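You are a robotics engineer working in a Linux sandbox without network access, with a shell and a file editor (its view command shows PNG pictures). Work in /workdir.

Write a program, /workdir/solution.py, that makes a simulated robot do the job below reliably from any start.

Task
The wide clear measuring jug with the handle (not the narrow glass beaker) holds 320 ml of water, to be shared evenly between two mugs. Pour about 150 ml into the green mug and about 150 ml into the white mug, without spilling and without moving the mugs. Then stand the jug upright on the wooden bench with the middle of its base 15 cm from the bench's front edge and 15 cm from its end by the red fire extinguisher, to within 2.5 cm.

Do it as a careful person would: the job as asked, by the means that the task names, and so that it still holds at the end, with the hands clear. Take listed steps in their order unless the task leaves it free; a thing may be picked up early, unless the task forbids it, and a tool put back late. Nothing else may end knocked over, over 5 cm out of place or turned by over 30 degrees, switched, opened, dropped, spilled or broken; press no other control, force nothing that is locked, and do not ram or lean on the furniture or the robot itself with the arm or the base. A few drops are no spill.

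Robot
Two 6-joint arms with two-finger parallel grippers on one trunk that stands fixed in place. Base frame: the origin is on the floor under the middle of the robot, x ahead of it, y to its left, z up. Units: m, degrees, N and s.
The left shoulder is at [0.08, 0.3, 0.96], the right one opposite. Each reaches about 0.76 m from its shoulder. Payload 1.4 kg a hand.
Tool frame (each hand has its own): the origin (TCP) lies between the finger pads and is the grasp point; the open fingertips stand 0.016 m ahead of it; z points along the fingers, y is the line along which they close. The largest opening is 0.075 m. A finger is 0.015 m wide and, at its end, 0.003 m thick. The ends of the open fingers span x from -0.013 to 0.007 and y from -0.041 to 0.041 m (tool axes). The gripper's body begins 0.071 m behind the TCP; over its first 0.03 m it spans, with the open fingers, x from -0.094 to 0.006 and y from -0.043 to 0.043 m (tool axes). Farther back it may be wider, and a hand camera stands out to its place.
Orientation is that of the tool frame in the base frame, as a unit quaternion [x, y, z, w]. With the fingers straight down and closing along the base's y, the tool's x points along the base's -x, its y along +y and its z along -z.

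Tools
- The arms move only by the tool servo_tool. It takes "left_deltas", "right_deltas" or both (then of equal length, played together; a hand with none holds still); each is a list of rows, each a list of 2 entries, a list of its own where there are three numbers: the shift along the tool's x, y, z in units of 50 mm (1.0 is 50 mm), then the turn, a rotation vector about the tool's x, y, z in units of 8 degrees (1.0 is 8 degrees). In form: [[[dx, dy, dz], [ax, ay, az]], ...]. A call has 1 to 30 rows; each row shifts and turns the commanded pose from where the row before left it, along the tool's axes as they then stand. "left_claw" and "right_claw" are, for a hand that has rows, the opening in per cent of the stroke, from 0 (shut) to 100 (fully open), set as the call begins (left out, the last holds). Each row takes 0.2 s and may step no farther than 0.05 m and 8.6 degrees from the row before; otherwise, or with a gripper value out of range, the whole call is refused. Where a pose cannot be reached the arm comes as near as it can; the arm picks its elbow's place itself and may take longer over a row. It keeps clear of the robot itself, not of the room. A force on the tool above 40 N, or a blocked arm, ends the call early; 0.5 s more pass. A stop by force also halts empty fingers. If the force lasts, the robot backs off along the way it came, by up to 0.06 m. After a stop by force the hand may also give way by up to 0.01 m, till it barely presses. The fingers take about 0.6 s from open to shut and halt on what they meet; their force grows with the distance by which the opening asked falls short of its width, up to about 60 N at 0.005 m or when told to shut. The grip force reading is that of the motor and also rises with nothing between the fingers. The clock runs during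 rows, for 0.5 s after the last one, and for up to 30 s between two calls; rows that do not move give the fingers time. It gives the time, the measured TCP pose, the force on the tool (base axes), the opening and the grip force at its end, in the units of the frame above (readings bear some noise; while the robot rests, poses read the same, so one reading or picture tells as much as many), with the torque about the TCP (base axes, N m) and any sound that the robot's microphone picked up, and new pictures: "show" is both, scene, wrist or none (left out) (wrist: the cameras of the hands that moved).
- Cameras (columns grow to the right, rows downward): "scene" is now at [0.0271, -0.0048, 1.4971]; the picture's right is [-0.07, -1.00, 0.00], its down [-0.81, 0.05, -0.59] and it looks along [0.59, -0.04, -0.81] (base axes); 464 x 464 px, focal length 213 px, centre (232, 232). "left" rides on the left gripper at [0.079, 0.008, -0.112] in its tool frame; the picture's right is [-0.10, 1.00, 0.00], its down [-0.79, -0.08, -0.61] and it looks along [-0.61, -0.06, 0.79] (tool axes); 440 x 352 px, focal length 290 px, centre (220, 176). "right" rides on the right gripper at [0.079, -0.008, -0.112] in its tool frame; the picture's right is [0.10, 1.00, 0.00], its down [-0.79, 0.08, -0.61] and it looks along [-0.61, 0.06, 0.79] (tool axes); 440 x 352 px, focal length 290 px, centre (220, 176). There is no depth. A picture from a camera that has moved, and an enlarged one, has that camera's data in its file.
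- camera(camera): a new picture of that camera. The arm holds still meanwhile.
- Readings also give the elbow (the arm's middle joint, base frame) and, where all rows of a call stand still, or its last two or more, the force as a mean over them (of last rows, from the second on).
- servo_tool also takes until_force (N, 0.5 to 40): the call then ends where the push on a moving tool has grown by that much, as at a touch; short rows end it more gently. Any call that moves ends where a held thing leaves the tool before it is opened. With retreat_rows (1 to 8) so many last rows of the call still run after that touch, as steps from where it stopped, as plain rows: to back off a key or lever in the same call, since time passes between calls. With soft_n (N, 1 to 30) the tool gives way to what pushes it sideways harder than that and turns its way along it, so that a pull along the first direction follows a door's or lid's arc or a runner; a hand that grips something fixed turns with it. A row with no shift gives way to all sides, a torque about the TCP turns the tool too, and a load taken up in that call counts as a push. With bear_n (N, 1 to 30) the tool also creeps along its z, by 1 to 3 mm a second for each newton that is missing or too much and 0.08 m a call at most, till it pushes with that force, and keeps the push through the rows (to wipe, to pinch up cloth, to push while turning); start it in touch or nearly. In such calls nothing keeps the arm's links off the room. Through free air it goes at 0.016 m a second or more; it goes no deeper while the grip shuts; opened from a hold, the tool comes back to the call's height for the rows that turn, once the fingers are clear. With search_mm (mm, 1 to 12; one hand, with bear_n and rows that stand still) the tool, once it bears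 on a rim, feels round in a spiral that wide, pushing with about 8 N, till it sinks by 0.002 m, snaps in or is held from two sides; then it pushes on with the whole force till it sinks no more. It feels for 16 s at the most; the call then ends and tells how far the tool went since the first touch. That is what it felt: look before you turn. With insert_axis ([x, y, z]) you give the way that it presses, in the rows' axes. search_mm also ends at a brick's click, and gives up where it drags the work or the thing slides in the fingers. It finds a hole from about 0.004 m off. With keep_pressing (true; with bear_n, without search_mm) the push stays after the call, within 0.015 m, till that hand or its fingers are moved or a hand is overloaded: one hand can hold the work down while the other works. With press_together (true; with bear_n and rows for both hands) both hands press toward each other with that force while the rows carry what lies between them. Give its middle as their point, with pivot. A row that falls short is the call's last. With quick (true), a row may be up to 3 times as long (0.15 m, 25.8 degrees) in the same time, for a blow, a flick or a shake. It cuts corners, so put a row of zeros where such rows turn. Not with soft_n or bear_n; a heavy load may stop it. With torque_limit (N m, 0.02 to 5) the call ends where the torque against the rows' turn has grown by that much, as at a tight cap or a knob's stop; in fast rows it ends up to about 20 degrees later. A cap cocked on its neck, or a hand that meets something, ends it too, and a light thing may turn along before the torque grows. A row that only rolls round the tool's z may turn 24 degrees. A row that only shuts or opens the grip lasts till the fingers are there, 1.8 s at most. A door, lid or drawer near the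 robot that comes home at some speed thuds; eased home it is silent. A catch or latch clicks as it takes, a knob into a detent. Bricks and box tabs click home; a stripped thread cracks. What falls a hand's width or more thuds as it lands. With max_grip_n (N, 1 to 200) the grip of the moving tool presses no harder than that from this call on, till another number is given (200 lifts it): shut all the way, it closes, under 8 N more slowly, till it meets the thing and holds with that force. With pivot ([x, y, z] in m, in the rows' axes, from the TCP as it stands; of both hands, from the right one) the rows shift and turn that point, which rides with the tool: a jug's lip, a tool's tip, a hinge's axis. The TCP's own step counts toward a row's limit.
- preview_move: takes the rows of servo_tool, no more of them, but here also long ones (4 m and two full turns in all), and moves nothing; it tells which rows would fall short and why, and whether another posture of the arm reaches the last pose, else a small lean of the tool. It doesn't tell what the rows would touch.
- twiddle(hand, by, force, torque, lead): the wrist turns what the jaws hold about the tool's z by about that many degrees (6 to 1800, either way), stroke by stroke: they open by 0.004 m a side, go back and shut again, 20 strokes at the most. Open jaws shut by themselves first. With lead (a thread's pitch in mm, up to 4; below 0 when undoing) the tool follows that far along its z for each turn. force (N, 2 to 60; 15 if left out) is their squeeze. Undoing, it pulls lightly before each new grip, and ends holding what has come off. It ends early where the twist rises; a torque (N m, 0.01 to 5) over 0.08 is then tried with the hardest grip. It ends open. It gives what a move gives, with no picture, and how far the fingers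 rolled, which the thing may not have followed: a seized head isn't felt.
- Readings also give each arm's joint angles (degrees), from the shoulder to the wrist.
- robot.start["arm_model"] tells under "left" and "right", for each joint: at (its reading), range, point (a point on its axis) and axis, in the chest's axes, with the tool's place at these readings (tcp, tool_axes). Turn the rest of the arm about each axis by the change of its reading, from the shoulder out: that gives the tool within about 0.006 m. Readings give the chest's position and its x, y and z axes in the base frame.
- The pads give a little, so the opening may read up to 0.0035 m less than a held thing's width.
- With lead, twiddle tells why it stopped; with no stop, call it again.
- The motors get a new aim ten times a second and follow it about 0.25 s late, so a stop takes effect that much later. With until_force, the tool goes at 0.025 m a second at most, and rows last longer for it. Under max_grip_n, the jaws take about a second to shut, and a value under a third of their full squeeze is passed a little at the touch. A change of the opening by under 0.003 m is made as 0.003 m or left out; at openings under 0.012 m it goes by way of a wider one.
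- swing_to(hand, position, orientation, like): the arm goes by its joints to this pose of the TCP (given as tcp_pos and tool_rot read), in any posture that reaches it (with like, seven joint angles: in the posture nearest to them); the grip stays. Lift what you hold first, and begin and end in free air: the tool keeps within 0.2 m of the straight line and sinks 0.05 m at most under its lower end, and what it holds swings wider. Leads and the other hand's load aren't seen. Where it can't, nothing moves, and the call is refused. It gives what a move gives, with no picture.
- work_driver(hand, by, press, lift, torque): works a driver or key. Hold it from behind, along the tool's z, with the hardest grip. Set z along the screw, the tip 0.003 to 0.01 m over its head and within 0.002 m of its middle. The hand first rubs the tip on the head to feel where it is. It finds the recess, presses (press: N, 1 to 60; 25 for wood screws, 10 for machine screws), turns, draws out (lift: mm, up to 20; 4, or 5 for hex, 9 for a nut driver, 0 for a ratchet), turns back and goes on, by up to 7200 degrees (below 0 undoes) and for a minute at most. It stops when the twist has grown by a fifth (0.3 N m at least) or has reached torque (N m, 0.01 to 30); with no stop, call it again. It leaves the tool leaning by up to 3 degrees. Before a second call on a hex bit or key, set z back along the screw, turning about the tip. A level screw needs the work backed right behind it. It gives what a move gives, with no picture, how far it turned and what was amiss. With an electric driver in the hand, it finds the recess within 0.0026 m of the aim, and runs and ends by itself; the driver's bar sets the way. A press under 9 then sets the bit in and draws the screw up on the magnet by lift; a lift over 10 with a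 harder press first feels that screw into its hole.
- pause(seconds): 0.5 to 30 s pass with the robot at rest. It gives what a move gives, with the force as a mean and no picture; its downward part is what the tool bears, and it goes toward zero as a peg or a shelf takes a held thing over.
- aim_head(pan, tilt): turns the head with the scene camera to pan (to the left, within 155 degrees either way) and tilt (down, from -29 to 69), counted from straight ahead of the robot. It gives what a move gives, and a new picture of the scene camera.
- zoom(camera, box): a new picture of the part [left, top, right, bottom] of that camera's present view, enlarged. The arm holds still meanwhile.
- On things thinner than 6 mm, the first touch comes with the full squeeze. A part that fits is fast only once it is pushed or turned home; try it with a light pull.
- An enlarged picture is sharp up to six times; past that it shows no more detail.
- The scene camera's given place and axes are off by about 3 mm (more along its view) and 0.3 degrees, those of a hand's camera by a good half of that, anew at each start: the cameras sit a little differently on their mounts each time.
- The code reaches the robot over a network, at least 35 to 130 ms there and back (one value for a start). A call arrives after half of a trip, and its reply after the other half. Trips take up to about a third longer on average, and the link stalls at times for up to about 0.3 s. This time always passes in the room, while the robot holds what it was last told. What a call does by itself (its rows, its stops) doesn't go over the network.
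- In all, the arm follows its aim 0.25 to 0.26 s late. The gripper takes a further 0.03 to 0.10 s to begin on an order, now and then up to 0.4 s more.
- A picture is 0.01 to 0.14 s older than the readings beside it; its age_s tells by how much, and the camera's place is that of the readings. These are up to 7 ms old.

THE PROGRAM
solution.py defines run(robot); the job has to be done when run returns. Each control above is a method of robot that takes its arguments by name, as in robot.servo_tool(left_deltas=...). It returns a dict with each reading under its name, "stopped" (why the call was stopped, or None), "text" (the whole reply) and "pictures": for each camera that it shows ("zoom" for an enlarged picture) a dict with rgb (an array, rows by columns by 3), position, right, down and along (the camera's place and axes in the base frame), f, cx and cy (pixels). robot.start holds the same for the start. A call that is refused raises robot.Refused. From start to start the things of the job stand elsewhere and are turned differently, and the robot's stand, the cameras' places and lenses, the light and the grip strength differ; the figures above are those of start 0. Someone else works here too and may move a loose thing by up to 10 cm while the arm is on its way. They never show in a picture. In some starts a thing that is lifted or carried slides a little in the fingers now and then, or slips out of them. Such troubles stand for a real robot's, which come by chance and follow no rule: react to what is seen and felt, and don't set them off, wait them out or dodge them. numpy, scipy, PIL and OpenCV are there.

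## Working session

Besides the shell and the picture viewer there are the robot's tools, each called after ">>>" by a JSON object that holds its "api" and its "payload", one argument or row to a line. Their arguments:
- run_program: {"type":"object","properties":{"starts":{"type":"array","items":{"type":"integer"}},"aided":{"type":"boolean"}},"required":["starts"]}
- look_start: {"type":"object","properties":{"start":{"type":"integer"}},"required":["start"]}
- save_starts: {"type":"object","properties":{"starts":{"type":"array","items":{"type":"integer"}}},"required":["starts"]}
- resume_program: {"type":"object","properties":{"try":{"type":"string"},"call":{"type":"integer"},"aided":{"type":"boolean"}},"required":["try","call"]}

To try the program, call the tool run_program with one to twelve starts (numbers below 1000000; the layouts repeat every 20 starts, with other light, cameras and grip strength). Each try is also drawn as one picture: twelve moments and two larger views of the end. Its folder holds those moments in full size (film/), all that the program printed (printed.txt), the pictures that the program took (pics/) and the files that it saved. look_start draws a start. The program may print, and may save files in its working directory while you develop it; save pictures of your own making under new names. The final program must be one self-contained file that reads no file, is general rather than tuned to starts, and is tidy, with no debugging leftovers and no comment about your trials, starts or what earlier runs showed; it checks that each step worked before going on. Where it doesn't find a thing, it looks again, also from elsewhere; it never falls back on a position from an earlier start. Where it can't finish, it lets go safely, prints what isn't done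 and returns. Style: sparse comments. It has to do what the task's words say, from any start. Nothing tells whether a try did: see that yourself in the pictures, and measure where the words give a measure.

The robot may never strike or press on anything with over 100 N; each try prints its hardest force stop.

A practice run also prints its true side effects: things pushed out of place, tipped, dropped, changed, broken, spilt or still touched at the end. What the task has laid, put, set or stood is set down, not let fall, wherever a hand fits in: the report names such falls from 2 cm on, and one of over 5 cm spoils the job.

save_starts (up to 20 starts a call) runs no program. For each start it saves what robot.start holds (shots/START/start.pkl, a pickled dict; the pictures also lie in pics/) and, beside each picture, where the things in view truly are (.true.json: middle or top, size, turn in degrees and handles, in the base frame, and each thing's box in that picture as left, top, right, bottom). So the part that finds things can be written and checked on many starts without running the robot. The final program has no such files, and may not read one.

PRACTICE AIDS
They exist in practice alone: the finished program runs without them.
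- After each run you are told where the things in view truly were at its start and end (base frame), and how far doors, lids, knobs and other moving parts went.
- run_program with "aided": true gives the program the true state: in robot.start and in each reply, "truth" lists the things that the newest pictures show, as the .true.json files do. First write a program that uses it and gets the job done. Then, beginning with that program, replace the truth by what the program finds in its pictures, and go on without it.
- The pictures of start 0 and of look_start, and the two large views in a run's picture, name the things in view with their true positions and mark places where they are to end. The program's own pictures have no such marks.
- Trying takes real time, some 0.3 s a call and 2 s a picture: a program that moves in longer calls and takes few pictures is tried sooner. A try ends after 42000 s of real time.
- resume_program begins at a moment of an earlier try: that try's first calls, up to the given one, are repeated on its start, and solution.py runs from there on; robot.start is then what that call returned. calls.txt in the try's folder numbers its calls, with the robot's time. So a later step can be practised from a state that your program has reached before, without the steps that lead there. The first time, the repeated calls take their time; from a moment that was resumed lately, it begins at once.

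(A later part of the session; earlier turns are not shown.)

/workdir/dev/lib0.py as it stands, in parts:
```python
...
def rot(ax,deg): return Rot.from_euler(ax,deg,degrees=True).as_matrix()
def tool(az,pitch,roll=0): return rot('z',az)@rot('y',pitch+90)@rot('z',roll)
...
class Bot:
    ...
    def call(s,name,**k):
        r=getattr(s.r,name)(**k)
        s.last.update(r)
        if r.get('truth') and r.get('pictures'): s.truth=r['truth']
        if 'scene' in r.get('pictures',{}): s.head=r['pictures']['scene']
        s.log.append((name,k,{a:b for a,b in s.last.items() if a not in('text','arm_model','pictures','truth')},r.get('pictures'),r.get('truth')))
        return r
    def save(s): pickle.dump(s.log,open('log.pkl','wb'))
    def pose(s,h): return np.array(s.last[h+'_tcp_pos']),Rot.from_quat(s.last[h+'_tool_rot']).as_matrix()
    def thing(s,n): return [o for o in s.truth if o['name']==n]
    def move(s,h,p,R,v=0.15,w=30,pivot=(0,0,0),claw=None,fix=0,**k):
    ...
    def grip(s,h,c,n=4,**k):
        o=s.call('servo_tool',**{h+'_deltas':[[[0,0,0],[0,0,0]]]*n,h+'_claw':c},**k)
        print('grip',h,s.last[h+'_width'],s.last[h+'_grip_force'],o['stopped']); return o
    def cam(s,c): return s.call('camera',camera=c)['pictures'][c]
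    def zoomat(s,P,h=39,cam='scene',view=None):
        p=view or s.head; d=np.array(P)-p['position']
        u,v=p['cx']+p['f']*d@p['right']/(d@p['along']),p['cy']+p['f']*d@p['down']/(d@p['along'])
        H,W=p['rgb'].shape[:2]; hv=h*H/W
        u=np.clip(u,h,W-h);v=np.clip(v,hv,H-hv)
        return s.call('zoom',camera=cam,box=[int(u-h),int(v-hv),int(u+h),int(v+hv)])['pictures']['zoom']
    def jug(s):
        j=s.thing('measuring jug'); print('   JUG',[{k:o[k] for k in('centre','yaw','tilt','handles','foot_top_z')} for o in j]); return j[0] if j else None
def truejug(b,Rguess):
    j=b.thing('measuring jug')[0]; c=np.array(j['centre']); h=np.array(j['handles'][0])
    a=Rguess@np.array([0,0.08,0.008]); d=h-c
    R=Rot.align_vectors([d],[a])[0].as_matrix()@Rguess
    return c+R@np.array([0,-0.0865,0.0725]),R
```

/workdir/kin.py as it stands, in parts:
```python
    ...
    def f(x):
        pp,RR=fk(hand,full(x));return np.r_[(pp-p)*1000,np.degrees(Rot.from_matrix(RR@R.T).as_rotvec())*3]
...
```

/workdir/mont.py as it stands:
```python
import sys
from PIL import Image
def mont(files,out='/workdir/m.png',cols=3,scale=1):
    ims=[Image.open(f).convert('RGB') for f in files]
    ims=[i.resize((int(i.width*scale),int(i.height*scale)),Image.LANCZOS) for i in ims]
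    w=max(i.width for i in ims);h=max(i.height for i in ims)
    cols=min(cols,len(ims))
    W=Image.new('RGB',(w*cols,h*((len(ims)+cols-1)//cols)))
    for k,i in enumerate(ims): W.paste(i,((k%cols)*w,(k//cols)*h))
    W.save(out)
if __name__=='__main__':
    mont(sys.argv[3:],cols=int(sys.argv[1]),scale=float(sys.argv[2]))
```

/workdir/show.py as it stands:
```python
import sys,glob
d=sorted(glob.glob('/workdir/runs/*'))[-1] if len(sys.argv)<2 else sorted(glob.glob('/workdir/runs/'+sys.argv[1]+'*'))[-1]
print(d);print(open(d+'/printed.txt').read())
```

>>> {"api": "resume_program", "payload": {
  "try": "005_start0",
  "call": 40,
  "aided": true
}}

```text
start 0: the program ran to its end; ended at 89 s after 41 calls; force stops 0; side effects: jug tipped; jug is still touched; picture: runs/007_start0/film.png
truly, at the start (base frame, m): measuring jug middle [0.61, 0.197, 0.932], turned 90.0 degrees; mug middle [0.605, -0.003, 0.907], turned -131.0 degrees; mug middle [0.541, -0.139, 0.907], turned 165.0 degrees; wash bench top [0.79, 0.11, 0.86], turned -90.0 degrees; lab beaker middle [0.58, 0.35, 0.907], turned 90.0 degrees; spray nozzle middle [0.56, 0.48, 0.875], turned 90.0 degrees; spray nozzle middle [0.56, 0.54, 0.875], turned 90.0 degrees; kettle switch middle [0.803, -0.227, 0.898], turned to 0.0 degrees (shut 0.0, open 14.0); nozzle rig hood middle [0.789, 0.271, 1.051], turned to -0.0 degrees (shut 0.0, open 100.0)
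truly, at the end (base frame, m): measuring jug middle [0.638, 0.132, 1.056], turned 70.0 degrees; mug middle [0.605, -0.003, 0.907], turned -131.0 degrees; mug middle [0.541, -0.139, 0.907], turned 165.0 degrees; nozzle rig hood middle [0.789, 0.271, 1.051], turned to -0.0 degrees (shut 0.0, open 100.0); nozzle rig pump button middle [0.755, 0.06, 0.877], slid to -0.0 (shut 0.0, open 0.004); lab beaker middle [0.58, 0.35, 0.907], turned 90.0 degrees; nozzle rig middle [0.84, 0.2, 0.949], turned -90.0 degrees; kettle lid middle [0.901, -0.175, 1.075], turned to -0.0 degrees (shut 0.0, open 82.0); kettle switch middle [0.803, -0.227, 0.898], turned to 0.0 degrees (shut 0.0, open 14.0)
truly, parts that move: kettle switch turns from 0 (shut) to 14 (open) degrees: 0 at the start, 0 to 0 on the way, 0 at the end; nozzle rig hood turns from 0 (shut) to 100 (open) degrees: -0 at the start, -0 to -0 on the way, -0 at the end; kettle lid turns from 0 (shut) to 82 (open) degrees: -0 at the start, -0 to -0 on the way, -0 at the end; nozzle rig pump button slides from 0 (shut) to 4 (open) mm: -0 at the start, -0 to -0 on the way, -0 at the end
 0.312, 0.586] 0.0099 60.0 [-0.2, 0.8, -4.2] [0.638, 0.133, 1.058] [[0.652, 0.169, 1.128]] 71.0 56 None
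58.6 [0.6419, 0.1562, 1.1472] [0.352, 0.66, 0.312, 0.586] 0.0099 60.2 [-1.0, 1.8, -4.4] [0.638, 0.133, 1.058] [[0.652, 0.169, 1.128]] 71.0 56 None
59.7 [0.6419, 0.1562, 1.1472] [0.352, 0.66, 0.312, 0.586] 0.0099 60.4 [0.3, 0.6, -5.2] [0.638, 0.133, 1.058] [[0.652, 0.169, 1.128]] 71.0 56 None
60.9 [0.6419, 0.1561, 1.1472] [0.352, 0.66, 0.312, 0.586] 0.0099 60.1 [-0.6, 0.9, -4.1] [0.638, 0.133, 1.058] [[0.652, 0.169, 1.128]] 71.0 56 None
62.1 [0.6419, 0.1561, 1.1471] [0.352, 0.66, 0.312, 0.586] 0.0099 60.5 [-0.2, 1.1, -4.3] [0.638, 0.133, 1.057] [[0.652, 0.169, 1.128]] 71.0 56 None
grip left 0.0099 36.4 None
69.4 [0.6417, 0.1562, 1.147] [0.352, 0.66, 0.312, 0.586] 0.0099 37.3 [-0.5, 0.0, -5.2] [0.638, 0.132, 1.057] [[0.652, 0.169, 1.128]] 70.0 56 None
70.6 [0.6417, 0.1562, 1.1469] [0.352, 0.66, 0.312, 0.586] 0.0099 36.6 [-1.0, 0.5, -4.2] [0.638, 0.132, 1.057] [[0.652, 0.169, 1.128]] 70.0 56 None
71.8 [0.6417, 0.1561, 1.1469] [0.352, 0.66, 0.312, 0.586] 0.0099 36.5 [-0.7, 1.0, -4.9] [0.638, 0.132, 1.057] [[0.652, 0.169, 1.128]] 70.0 56 None
73.0 [0.6417, 0.1561, 1.1468] [0.352, 0.66, 0.312, 0.586] 0.0099 36.6 [-0.8, 1.2, -4.5] [0.638, 0.132, 1.057] [[0.652, 0.169, 1.128]] 70.0 56 None
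74.1 [0.6417, 0.1561, 1.1468] [0.352, 0.66, 0.312, 0.586] 0.0099 36.7 [-1.1, 1.6, -4.8] [0.638, 0.132, 1.057] [[0.652, 0.169, 1.128]] 70.0 56 None
75.3 [0.6417, 0.156, 1.1468] [0.352, 0.66, 0.312, 0.586] 0.0099 36.6 [-0.3, 0.1, -4.3] [0.638, 0.132, 1.057] [[0.652, 0.168, 1.128]] 70.0 56 None
grip left 0.0099 24.3 None
82.6 [0.6417, 0.156, 1.1464] [0.352, 0.66, 0.312, 0.585] 0.0099 24.3 [-0.5, 0.5, -3.3] [0.638, 0.132, 1.057] [[0.652, 0.168, 1.127]] 70.0 56 None
83.8 [0.6417, 0.156, 1.1464] [0.353, 0.66, 0.312, 0.585] 0.0099 24.8 [0.1, -0.4, -4.7] [0.638, 0.132, 1.057] [[0.652, 0.168, 1.127]] 70.0 56 None
85.0 [0.6417, 0.156, 1.1463] [0.353, 0.66, 0.312, 0.585] 0.0099 24.2 [-0.6, 0.7, -3.9] [0.638, 0.132, 1.057] [[0.652, 0.168, 1.127]] 70.0 56 None
86.2 [0.6417, 0.156, 1.1463] [0.353, 0.66, 0.312, 0.585] 0.0099 24.7 [0.4, 0.7, -4.7] [0.638, 0.132, 1.057] [[0.652, 0.168, 1.127]] 70.0 56 None
87.3 [0.6417, 0.1559, 1.1462] [0.353, 0.66, 0.312, 0.585] 0.0099 24.0 [0.0, 0.1, -4.2] [0.638, 0.132, 1.056] [[0.652, 0.168, 1.127]] 70.0 56 None
88.5 [0.6417, 0.1559, 1.1462] [0.353, 0.66, 0.312, 0.585] 0.0099 24.8 [0.3, 0.9, -3.7] [0.638, 0.132, 1.056] [[0.652, 0.168, 1.127]] 70.0 56 None
```

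```bash
cd /workdir; python3 show.py | head -12; Z=($(ls runs/007_start0/pics/*zoom.png | sort | tail -18)); python3 mont.py 3 1 ${Z[0]} ${Z[5]} ${Z[6]} ${Z[11]} ${Z[12]} ${Z[17]}
```

```text
/workdir/runs/007_start0
56.2 [0.6419, 0.1563, 1.1474] [0.352, 0.66, 0.312, 0.586] 0.0099 60.4 [1.9, -0.5, -2.5] [0.638, 0.133, 1.058] [[0.652, 0.169, 1.128]] 71.0 57 None
57.4 [0.6419, 0.1563, 1.1473] [0.352, 0.66, 0.312, 0.586] 0.0099 60.0 [-0.2, 0.8, -4.2] [0.638, 0.133, 1.058] [[0.652, 0.169, 1.128]] 71.0 56 None
58.6 [0.6419, 0.1562, 1.1472] [0.352, 0.66, 0.312, 0.586] 0.0099 60.2 [-1.0, 1.8, -4.4] [0.638, 0.133, 1.058] [[0.652, 0.169, 1.128]] 71.0 56 None
59.7 [0.6419, 0.1562, 1.1472] [0.352, 0.66, 0.312, 0.586] 0.0099 60.4 [0.3, 0.6, -5.2] [0.638, 0.133, 1.058] [[0.652, 0.169, 1.128]] 71.0 56 None
60.9 [0.6419, 0.1561, 1.1472] [0.352, 0.66, 0.312, 0.586] 0.0099 60.1 [-0.6, 0.9, -4.1] [0.638, 0.133, 1.058] [[0.652, 0.169, 1.128]] 71.0 56 None
62.1 [0.6419, 0.1561, 1.1471] [0.352, 0.66, 0.312, 0.586] 0.0099 60.5 [-0.2, 1.1, -4.3] [0.638, 0.133, 1.057] [[0.652, 0.169, 1.128]] 71.0 56 None
grip left 0.0099 36.4 None
69.4 [0.6417, 0.1562, 1.147] [0.352, 0.66, 0.312, 0.586] 0.0099 37.3 [-0.5, 0.0, -5.2] [0.638, 0.132, 1.057] [[0.652, 0.169, 1.128]] 70.0 56 None
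70.6 [0.6417, 0.1562, 1.1469] [0.352, 0.66, 0.312, 0.586] 0.0099 36.6 [-1.0, 0.5, -4.2] [0.638, 0.132, 1.057] [[0.652, 0.169, 1.128]] 70.0 56 None
71.8 [0.6417, 0.1561, 1.1469] [0.352, 0.66, 0.312, 0.586] 0.0099 36.5 [-0.7, 1.0, -4.9] [0.638, 0.132, 1.057] [[0.652, 0.169, 1.128]] 70.0 56 None
73.0 [0.6417, 0.1561, 1.1468] [0.352, 0.66, 0.312, 0.586] 0.0099 36.6 [-0.8, 1.2, -4.5] [0.638, 0.132, 1.057] [[0.652, 0.169, 1.128]] 70.0 56 None
```

View /workdir/m.png

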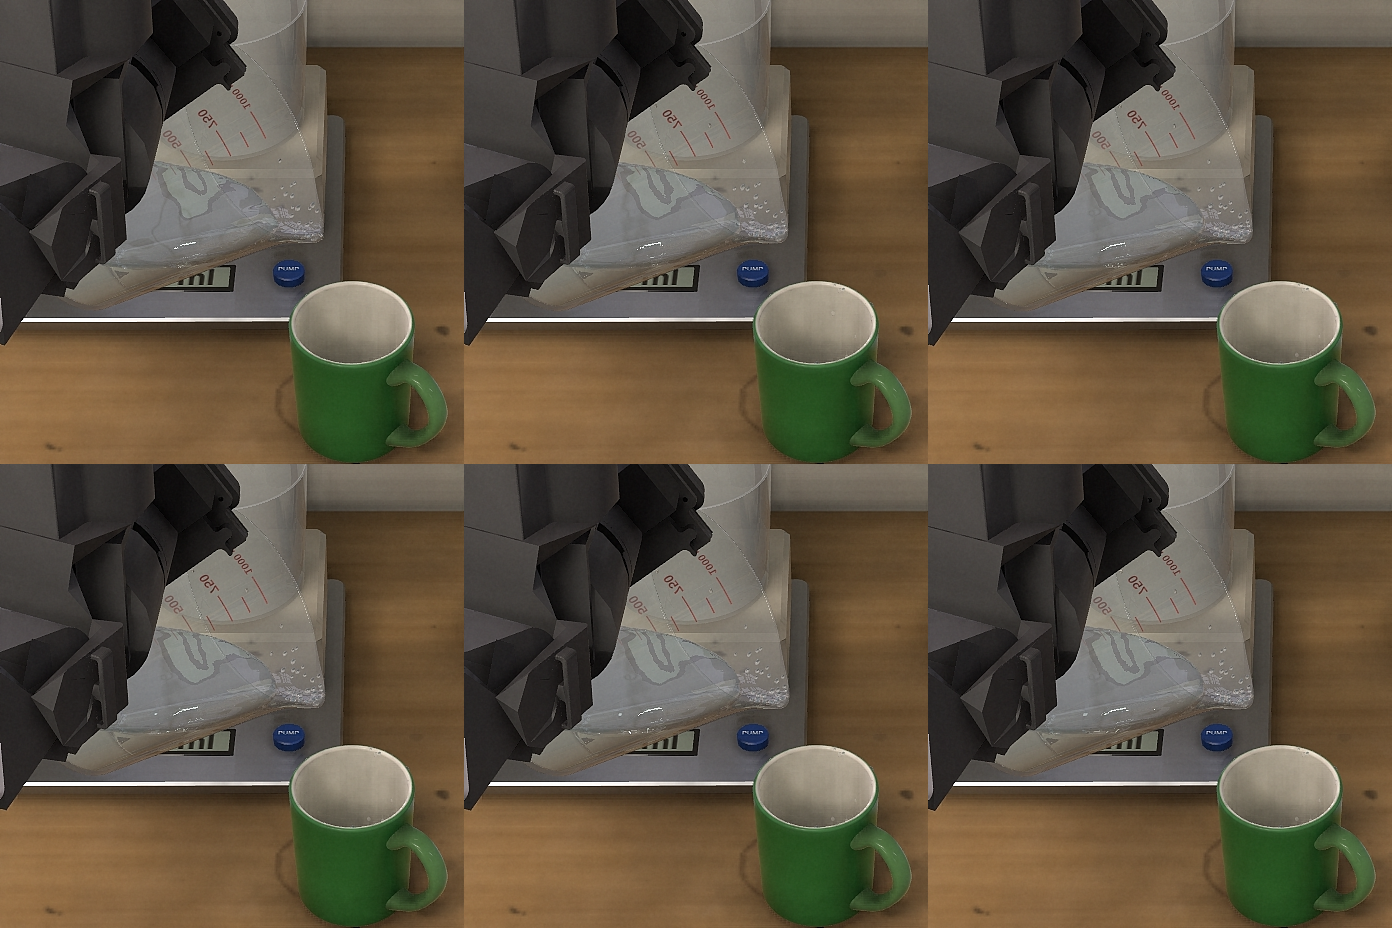

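```bash
cd /workdir; cat runs/005_start0/calls.txt | tail -9; cat > dev/e5.py <<'E'
def mugc(m):
    ya=np.radians(m['yaw']); M=np.array(m['centre'])-0.019*np.array([np.cos(ya),np.sin(ya),0]); M[2]=0.955; return M
def run(robot):
    b=Bot(robot)
    b.call('aim_head',pan=0,tilt=48)
    Rg=tool(0,12)
    lipj=np.array([0,-0.1665,1.005-0.962])
    Ms=sorted([mugc(m) for m in b.thing('mug')],key=lambda m:-m[1])
    def go(M,yaw,tilt,h,w,fix=0,v=0.06):
        p,R=b.pose('left'); lt,Rt=truejug(b,R@Rg.T); off=lt-(p+R@Rg.T@lipj)
        Rj=rot('z',yaw)@rot('x',tilt)
        lip=M+rot('z',yaw)@[0,0.008,h]-off
        b.move('left',lip-Rj@lipj,Rj@Rg,v=v,w=w,pivot=Rg.T@lipj,fix=fix)
        b.zoomat(M+[0,0.02,0.02],39)
        p,R=b.pose('left'); lt,Rt=truejug(b,R@Rg.T); print('   lip',np.round((lt-M)*1000),'tilt',b.thing('measuring jug')[0]['tilt'])
    M=Ms[0]
    go(M,-10,46,0.04,10,1)
    go(M,-10,68,0.02,9)
    b.call('pause',seconds=1);b.zoomat(M+[0,0.02,0.02],39)
    go(M,-10,50,0.04,16)
    b.call('pause',seconds=2);b.zoomat(M+[0,0.02,0.02],39)
    go(M,-10,50,0.09,16)
    M=Ms[1]
    go(M,-25,55,0.09,16,v=0.08)
    go(M,-25,58,0.07,16,1)
    go(M,-25,72,0.035,9)
    go(M,-25,82,0.02,6)
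    b.call('pause',seconds=1);b.zoomat(M+[0,0.02,0.02],39)
    go(M,-25,60,0.07,16)
    b.call('pause',seconds=2);b.zoomat(M+[0,0.02,0.02],39)
    b.zoomat(M+[0,0.05,-0.05],70)
    b.save()
E
cat dev/lib0.py dev/e5.py > solution.py
```

```text
32 46.1 s servo_tool
33 46.2 s zoom
34 49.6 s servo_tool
35 50.6 s servo_tool
36 50.7 s zoom
37 52.9 s servo_tool
38 53.9 s servo_tool
39 54.0 s zoom
40 54.0 s camera
```

>>> {"api": "resume_program", "payload": {
  "try": "005_start0",
  "call": 36,
  "aided": true
}}

```text
start 0: the program ran to its end; ended at 93 s after 30 calls; force stops 0; side effects: jug tipped; jug is still touched; picture: runs/008_start0/film.png
truly, at the start (base frame, m): measuring jug middle [0.61, 0.197, 0.932], turned 90.0 degrees; mug middle [0.605, -0.003, 0.907], turned -131.0 degrees; mug middle [0.541, -0.139, 0.907], turned 165.0 degrees; wash bench top [0.79, 0.11, 0.86], turned -90.0 degrees; lab beaker middle [0.58, 0.35, 0.907], turned 90.0 degrees; spray nozzle middle [0.56, 0.48, 0.875], turned 90.0 degrees; spray nozzle middle [0.56, 0.54, 0.875], turned 90.0 degrees; kettle switch middle [0.803, -0.227, 0.898], turned to 0.0 degrees (shut 0.0, open 14.0); nozzle rig hood middle [0.789, 0.271, 1.051], turned to -0.0 degrees (shut 0.0, open 100.0)
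truly, at the end (base frame, m): measuring jug middle [0.612, -0.051, 1.049], turned 54.0 degrees; mug middle [0.605, -0.003, 0.907], turned -131.0 degrees; mug middle [0.541, -0.139, 0.907], turned 165.0 degrees; kettle lid middle [0.901, -0.175, 1.075], turned to -0.0 degrees (shut 0.0, open 82.0); kettle switch middle [0.803, -0.227, 0.898], turned to 0.0 degrees (shut 0.0, open 14.0); nozzle rig hood middle [0.789, 0.271, 1.051], turned to -0.0 degrees (shut 0.0, open 100.0); kettle middle [0.9, -0.203, 0.974], turned -90.0 degrees; kettle base middle [0.9, -0.172, 0.871], turned -90.0 degrees; nozzle rig middle [0.84, 0.2, 0.949], turned -90.0 degrees
truly, parts that move: kettle switch turns from 0 (shut) to 14 (open) degrees: 0 at the start, 0 to 0 on the way, 0 at the end; nozzle rig hood turns from 0 (shut) to 100 (open) degrees: -0 at the start, -0 to -0 on the way, -0 at the end; kettle lid turns from 0 (shut) to 82 (open) degrees: -0 at the start, -0 to -0 on the way, -0 at the end; nozzle rig pump button slides from 0 (shut) to 4 (open) mm: -0 at the start, -0 to -0 on the way, -0 at the end
left t 56.0 err mm [  3.3  -2.6 -13.5] deg [ 0.5  0.9 -0.1] F [5.3, -1.5, -3.4] w 0.0095
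left t 56.0 err mm [  3.3  -2.6 -13.5] deg [ 0.5  0.9 -0.1] F [5.3, -1.5, -3.4] w 0.0095
   lip [ 7. 10. 19.] tilt 48
left t 60.9 err mm [-4.2  1.5  9.2] deg [-0.4 -1.9  0. ] F [-2.2, 2.3, -5.9] w 0.0095
   lip [ 3.  9. 30.] tilt 69
left t 65.5 err mm [ 2.9 -3.6  7.3] deg [-0.2 -1.6  0.2] F [3.8, -2.1, -2.4] w 0.0095
   lip [ 6.  0. 47.] tilt 51
left t 70.2 err mm [-3.7  1.3 -7.3] deg [0.  0.6 0. ] F [0.4, 0.5, -5.6] w 0.0095
   lip [-3. 10. 84.] tilt 51
left t 74.7 err mm [-3.4  5.2 19. ] deg [ 0.1 -1.7  0.1] F [-7.2, 6.6, -7.1] w 0.0095
   lip [  5.  16. 105.] tilt 57
left t 77.6 err mm [ 1.9 -1.9 -3.6] deg [ 0.2 -0.   0. ] F [6.1, -4.7, 1.4] w 0.0095
left t 77.6 err mm [ 1.9 -1.9 -3.6] deg [ 0.2 -0.   0. ] F [6.1, -4.7, 1.4] w 0.0095
   lip [ 4.  6. 67.] tilt 60
left t 81.1 err mm [-0.1 -0.3  6.7] deg [-0.7 -0.7  0.1] F [-0.4, 0.2, -0.5] w 0.0095
   lip [ 4.  6. 42.] tilt 73
left t 84.8 err mm [1.3 1.3 6. ] deg [-0.6 -0.9  0.2] F [-4.9, 5.8, -3.3] w 0.0091
   lip [ 9.  8. 26.] tilt 83
left t 89.6 err mm [  0.9  -5.8 -15.3] deg [ 1.3  0.6 -0.3] F [0.1, -1.2, -4.1] w 0.0091
   lip [ 1.  2. 51.] tilt 63
```

```bash
cd /workdir; Z=($(ls runs/008_start0/pics/*zoom.png | sort | tail -15)); python3 mont.py 4 1 ${Z[@]:0:5} ${Z[@]:7:5} ${Z[@]:13:2}
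```

```text
(no output)
```

View /workdir/m.png

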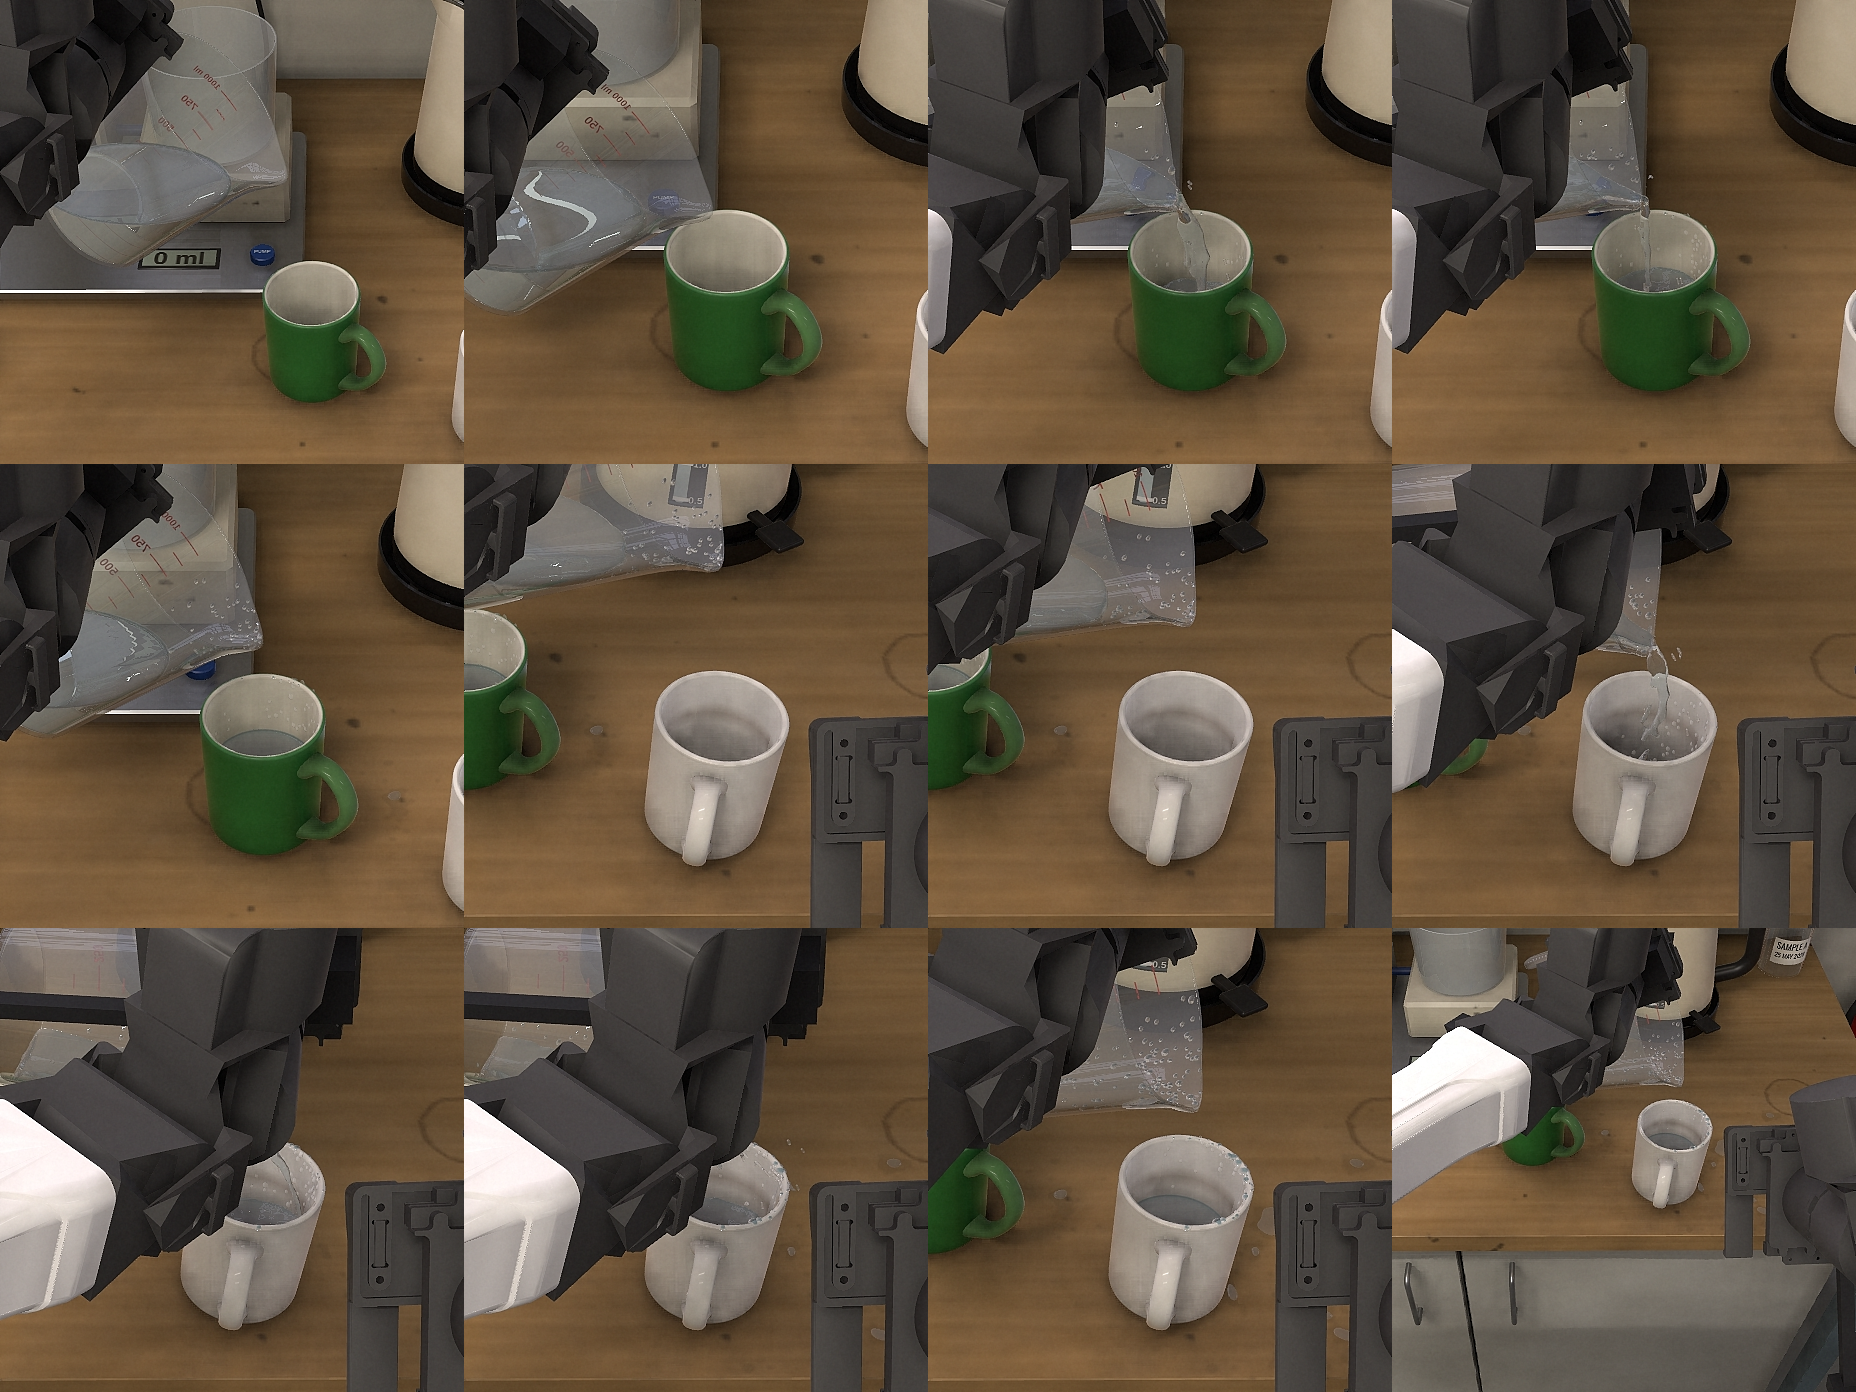

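```bash
cd /workdir
cat > dev/vis.py <<'E'
import numpy as np,json,cv2,pickle
from PIL import Image
def load(f):
    p=json.load(open(f.replace('.png','.json')));p={k:(np.array(v) if isinstance(v,list) else v) for k,v in p.items()}
    p['rgb']=np.array(Image.open(f).convert('RGB'));return p
def proj(p,P):
    d=np.asarray(P)-p['position'];z=d@p['along']
    return np.stack([p['cx']+p['f']*(d@p['right'])/z,p['cy']+p['f']*(d@p['down'])/z],-1)
def ray(p,uv):
    uv=np.asarray(uv,float)
    return p['along']+((uv[...,:1]-p['cx'])*p['right']+(uv[...,1:]-p['cy'])*p['down'])/p['f']
def onz(p,uv,z):
    r=ray(p,uv);return p['position']+r*((z-p['position'][2])/r[...,2:])
E
python3 - <<'E'
import sys;sys.path.insert(0,'/workdir/dev')
from vis import *
p=load('/workdir/runs/004_start0/pics/013_zoom.png')
im=p['rgb'][60:380,60:380].astype(float)
im=np.clip((im-40)*2.0,0,255).astype(np.uint8)
im=cv2.resize(im,None,fx=5,fy=5,interpolation=cv2.INTER_CUBIC)
for k in range(60,380,20):
    cv2.putText(im,str(k),((k-60)*5,12),0,.45,(255,255,0));cv2.putText(im,str(k),(0,(k-60)*5+5),0,.45,(255,255,0))
    for l in range(60,380,20): cv2.circle(im,((k-60)*5,(l-60)*5),1,(255,255,0))
Image.fromarray(im).save('/workdir/m.png')
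E
```

```text
(no output)
```

View /workdir/m.png

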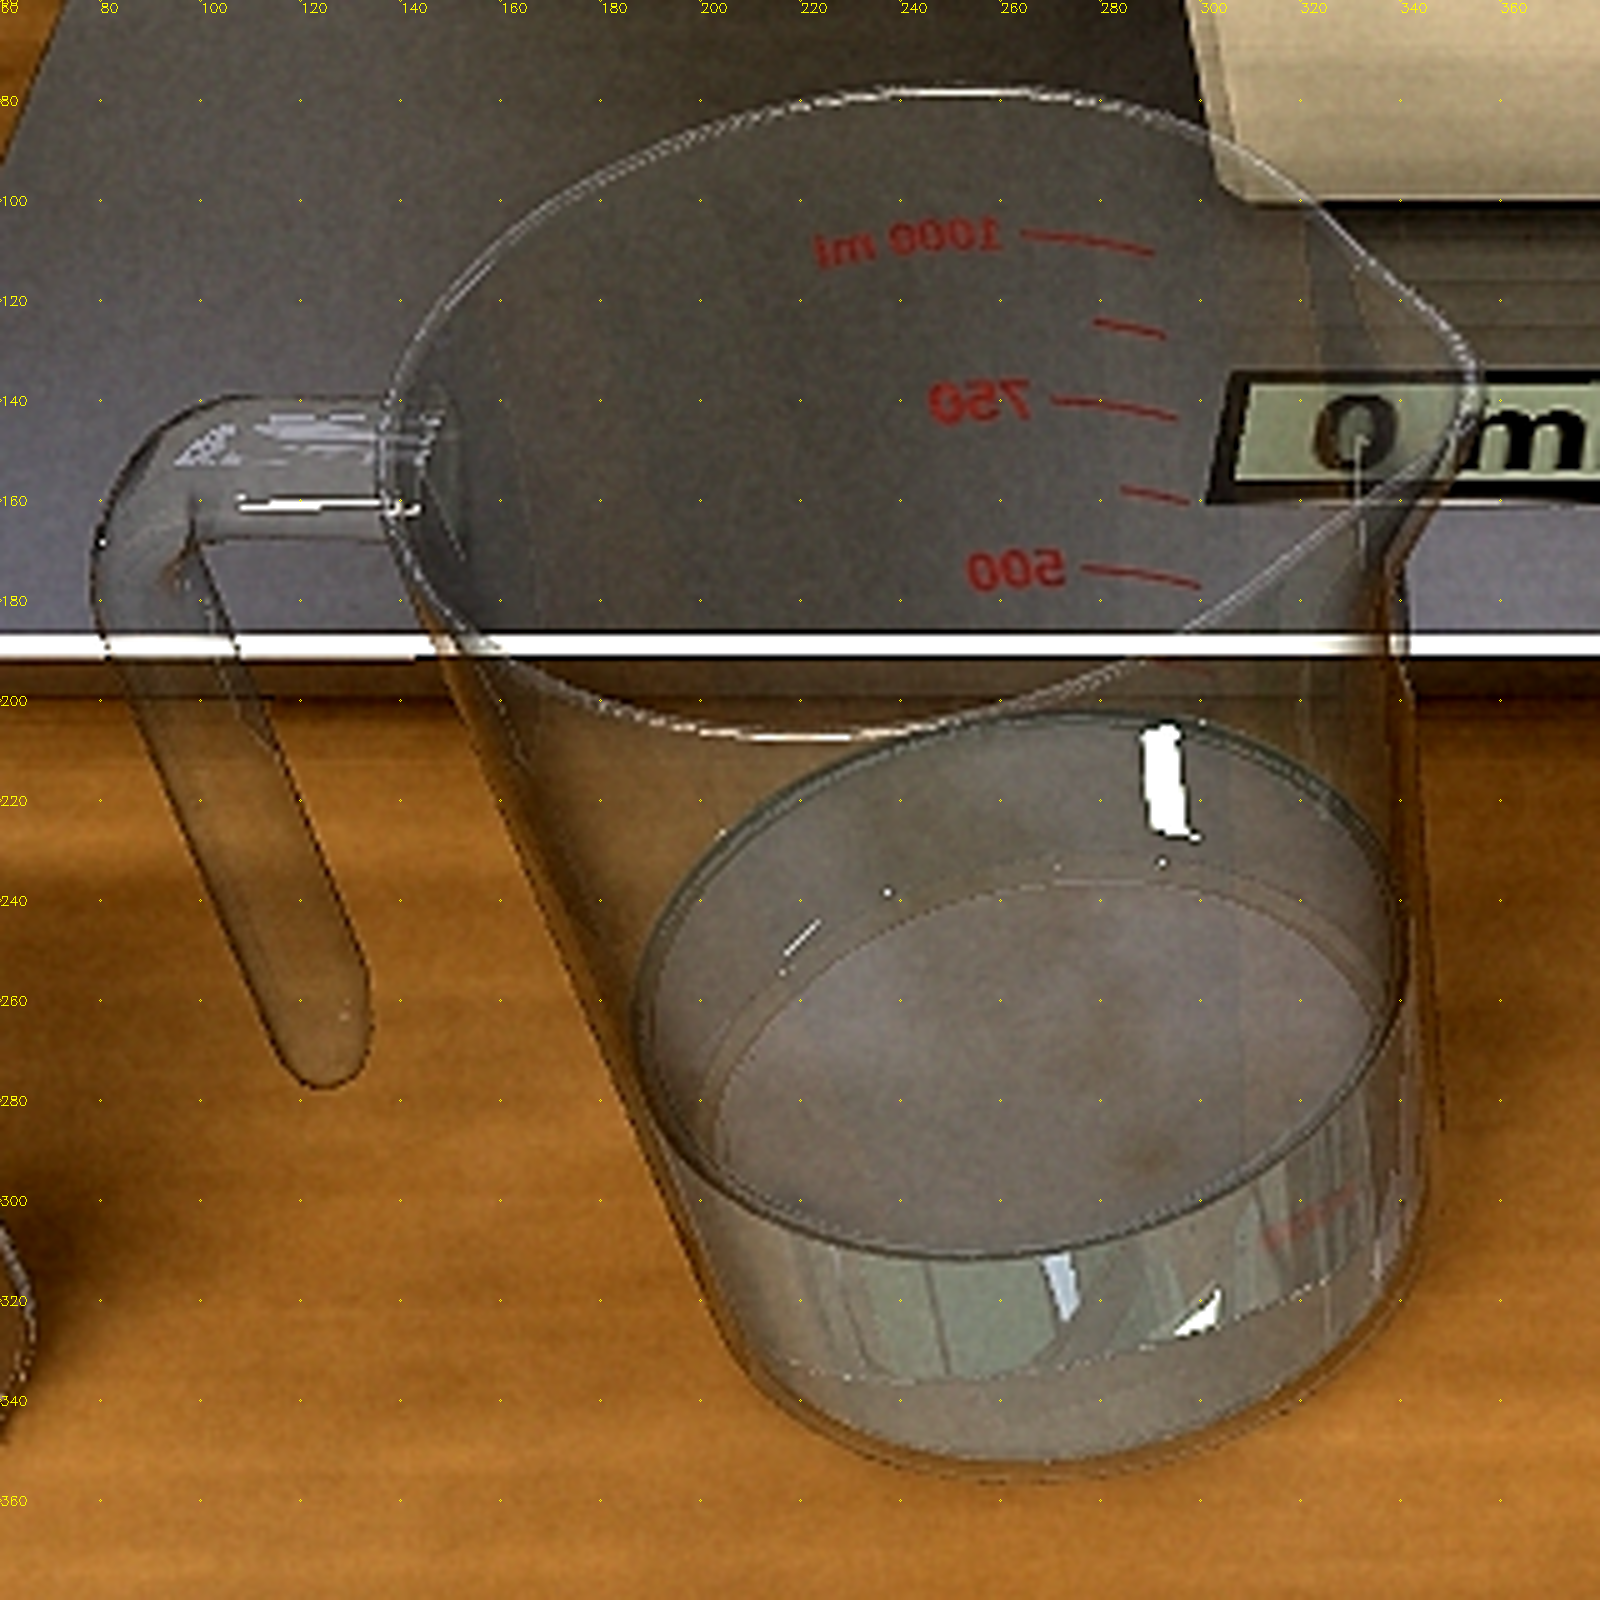

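```bash
cd /workdir; cat > dev/geo1.py <<'E'
import sys;sys.path.insert(0,'/workdir/dev')
from vis import *
from scipy.optimize import least_squares
np.set_printoptions(precision=4,suppress=True,linewidth=150)
p=load('/workdir/runs/004_start0/pics/013_zoom.png')
U=lambda a:60+np.array(a,float)/5
rim=U([(385,440),(400,380),(450,300),(550,205),(700,135),(850,98),(950,91),(1100,103),(1200,135),(1300,195),(1380,270),(1440,325),(1472,375),(1470,410),(1430,460),(1350,520),(1250,590),(1130,665),(1000,710),(900,731),(800,737),(700,728),(600,703),(500,660),(430,600),(390,520)])
P=onz(p,rim,1.0045)[:,:2]
sel=[0,1,2,3,4,5,6,7,19,20,21,22,23,24,25]
s=least_squares(lambda x:np.linalg.norm(P[sel]-x[:2],axis=1)-x[2],[.6,.2,.06]);print('rim',s.x,s.fun.std())
c=s.x[:2];d=P-c
for a,r in zip(np.degrees(np.arctan2(d[:,0],-d[:,1])),np.linalg.norm(d,axis=1)):print('(%.0f %.4f)'%(a,r),end=' ')
print()
bot=U([(750,1380),(850,1445),(950,1473),(1030,1480),(1150,1468),(1280,1415),(1380,1330),(1430,1220)])
for z in (.86,.862): print('bot',z,np.linalg.norm(onz(p,bot,z)[:,:2]-c,axis=1))
w=U([(635,1020),(700,870),(850,760),(1080,712),(1250,745),(1380,860),(1408,960),(1370,1080),(1250,1180),(1100,1240),(950,1258),(800,1230),(690,1160)])
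s=least_squares(lambda x:np.linalg.norm(onz(p,w,x[0])[:,:2]-c-[0,x[2]],axis=1)-x[1],[.9,.05,0]);print('water',s.x,s.fun.std())
w=U([(705,1150),(760,1020),(900,925),(1090,882),(1250,912),(1370,1010)])
s=least_squares(lambda x:np.linalg.norm(onz(p,w,x[0])[:,:2]-c,axis=1)-x[1],[.9,.05]);print('inner bottom',s.x,s.fun.std())
for uv in U([(430,620),(540,860),(650,1150),(720,1320),(1405,600),(1425,800),(1442,1100)]):
    r=ray(p,uv);t=(c-p['position'][:2])@r[:2]/(r[:2]@r[:2]);Q=p['position']+t*r;print('sil',Q[2]-.86,np.linalg.norm(Q[:2]-c))
def wall(uv):
    r=ray(p,uv);f=lambda t:np.linalg.norm((p['position']+t[0]*r)[:2]-c)-(0.0505+0.0655*((p['position']+t[0]*r)[2]-.86))
    t=least_squares(f,[1.0]).x[0];Q=p['position']+t*r;d=Q[:2]-c
    return round(float(np.degrees(np.arctan2(d[0],-d[1]))),1),round(float(Q[2]-.86),4)
for n,pts in {'1000':[(1022,234),(1155,253)],'875':[(1093,322),(1165,336)],'750':[(1050,399),(1176,417)],'625':[(1120,489),(1189,502)],'500':[(1082,568),(1200,585)],'375':[(1150,660),(1215,675)],'t1000':[(1002,218),(1002,248),(890,222),(890,252),(875,245),(815,238),(815,270)],'t750':[(1030,381),(1030,416),(930,387),(930,423)],'t500':[(1066,550),(1066,585),(968,556),(968,592)]}.items():
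    print(n,[wall(u) for u in U(pts)])
for uv in U([(92,570),(195,545),(290,1065),(372,1000),(325,1088),(240,397),(300,538),(150,780),(275,750)]):
    r=ray(p,uv);Q=p['position']+r*(c[0]-p['position'][0])/r[0];print('handle',Q[1]-c[1],Q[2]-.86)
E
python3 dev/geo1.py
```

```text
rim [0.6192 0.1853 0.0593] 0.00023830606524685905
(-172 0.0591) (177 0.0592) (162 0.0590) (143 0.0599) (122 0.0592) (103 0.0593) (91 0.0590) (72 0.0593) (58 0.0591) (40 0.0593) (22 0.0616) (11 0.0667) (3 0.0703) (-2 0.0707) (-10 0.0678) (-21 0.0626) (-36 0.0593) (-53 0.0595) (-68 0.0592) (-79 0.0595) (-90 0.0594) (-102 0.0591) (-114 0.0589) (-129 0.0594) (-143 0.0595) (-158 0.0593) 
bot 0.86 [0.0507 0.0496 0.0493 0.0495 0.0501 0.0501 0.0499 0.0489]
bot 0.862 [0.0512 0.0508 0.0508 0.0511 0.0519 0.0518 0.0511 0.0495]
water [ 0.9049  0.0504 -0.0001] 0.0004253201012335073
inner bottom [0.8766 0.0462] 0.00093970478318131
sil 0.12911433642120884 0.05835492739133528
sil 0.08696096990521718 0.05448215736961837
sil 0.03239149823041032 0.05212795776059226
sil -0.0026800316455287687 0.04993816395227752
sil 0.10036305020910785 0.05719971416191406
sil 0.065305843287359 0.055589226739105796
sil 0.008539478533858502 0.0512248267063556
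1000 [(86.0, 0.122), (68.0, 0.1222)]
875 [(78.5, 0.1089), (68.3, 0.109)]
750 [(86.3, 0.0957), (68.4, 0.0958)]
625 [(78.6, 0.0816), (68.3, 0.0818)]
500 [(86.1, 0.0675), (68.5, 0.0677)]
375 [(78.4, 0.0524), (68.1, 0.0522)]
t1000 [(88.1, 0.1244), (88.9, 0.1197), (102.1, 0.1248), (102.9, 0.1203), (104.5, 0.1217), (111.5, 0.1245), (112.5, 0.1198)]
t750 [(88.5, 0.0985), (89.4, 0.0928), (101.7, 0.0985), (102.7, 0.0928)]
t500 [(87.9, 0.0704), (88.9, 0.0644), (101.6, 0.0704), (102.7, 0.0644)]
handle 0.10319201566900191 0.11669509729786187
handle 0.08938187670041933 0.12078964406622705
handle 0.10110542208437343 0.027820371415042122
handle 0.08708797154320994 0.040302878119858554
handle 0.09752971802738145 0.0233163069228719
handle 0.07772008954487122 0.1445297624577181
handle 0.0761702134336685 0.1219112420889149
handle 0.10566966243635753 0.0807448847136143
handle 0.08835801977583033 0.08599294939988267
```

```bash
cd /workdir
tail -2 runs/008_start0/calls.txt; cat > dev/e6.py <<'E'
def run(robot):
    b=Bot(robot)
    b.call('aim_head',pan=0,tilt=48)
    Rg=tool(0,12); G=np.array([0,0.0965,0.102])
    def jugpose():
        p,R=b.pose('left'); lt,Rt=truejug(b,R@Rg.T); return lt-Rt@[0,-0.07,0.145],Rt
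    def put(O,Rj,**k):
        o,Rt=jugpose(); p,R=b.pose('left')
        b.move('left',O+Rj@Rt.T@(p-o),Rj@Rt.T@R,**k)
    b.move('right',[0.33,-0.33,1.1],tool(0,45),v=0.2)
    p,R=b.pose('left'); b.move('left',p+[-0.02,0.03,0.05],R)
    b.cam('scene')
    put(np.array([0.50,0.0,1.01]),rot('z',-30),v=0.1,w=25)
    b.cam('scene')
    put(np.array([0.38,0.0,0.96]),rot('z',-30),v=0.1,w=25,fix=1)
    b.zoomat([0.38,0,1.03],55);b.jug()
    o,Rt=jugpose()
    Rr=rot('z',30)@rot('x',3.7)@tool(0,45); P=o+rot('z',30)@[0.004,-0.0575,0.128]
    b.move('right',P-0.07*Rr[:,2],Rr,fix=1,claw=60)
    b.cam('right');b.zoomat([0.38,0,1.03],55)
    b.move('right',P,Rr,v=0.05,fix=1)
    b.cam('right');b.zoomat([0.38,0,1.03],55);b.jug()
    b.grip('right',0,8,max_grip_n=35)
    b.cam('right');b.jug()
    b.grip('left',40,5)
    b.zoomat([0.38,0,1.03],55);b.jug()
    p,R=b.pose('left'); b.move('left',p-0.07*R[:,2],R,v=0.06)
    b.move('left',[0.36,0.35,1.05],tool(0,20))
    b.cam('right');b.zoomat([0.38,0,1.03],55);b.jug()
    Rr2=rot('z',-30)@Rr; P2=np.array([0.63,-0.30,0.86])+[0.004,-0.0575,0.128]
    b.move('right',[0.42,-0.33,1.1],Rr2)
    b.move('right',P2+[0,0,0.11],Rr2)
    b.move('right',P2+[0,0,0.03],Rr2,fix=1)
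    b.cam('right');b.zoomat([0.63,-0.3,0.95],45);b.jug()
    for i in range(5):
        p,R=b.pose('right')
        o=b.call('servo_tool',right_deltas=[[(R.T@[0,0,-0.005]/0.05).tolist(),[0,0,0]]]*2); print(o['right_tcp_pos'],o['right_ft_force'],o['stopped']);b.cam('right');b.jug()
    b.zoomat([0.63,-0.3,0.95],45)
    b.grip('right',50,5)
    p,R=b.pose('right'); b.move('right',p-0.08*R[:,2],R,v=0.06)
    b.move('right',[0.3,-0.55,1.05],tool(-45,30))
    b.zoomat([0.63,-0.3,0.95],45);b.jug()
    b.save()
E
cat dev/lib0.py dev/e6.py > solution.py
```

```text
65 92.3 s zoom
66 92.6 s zoom
```

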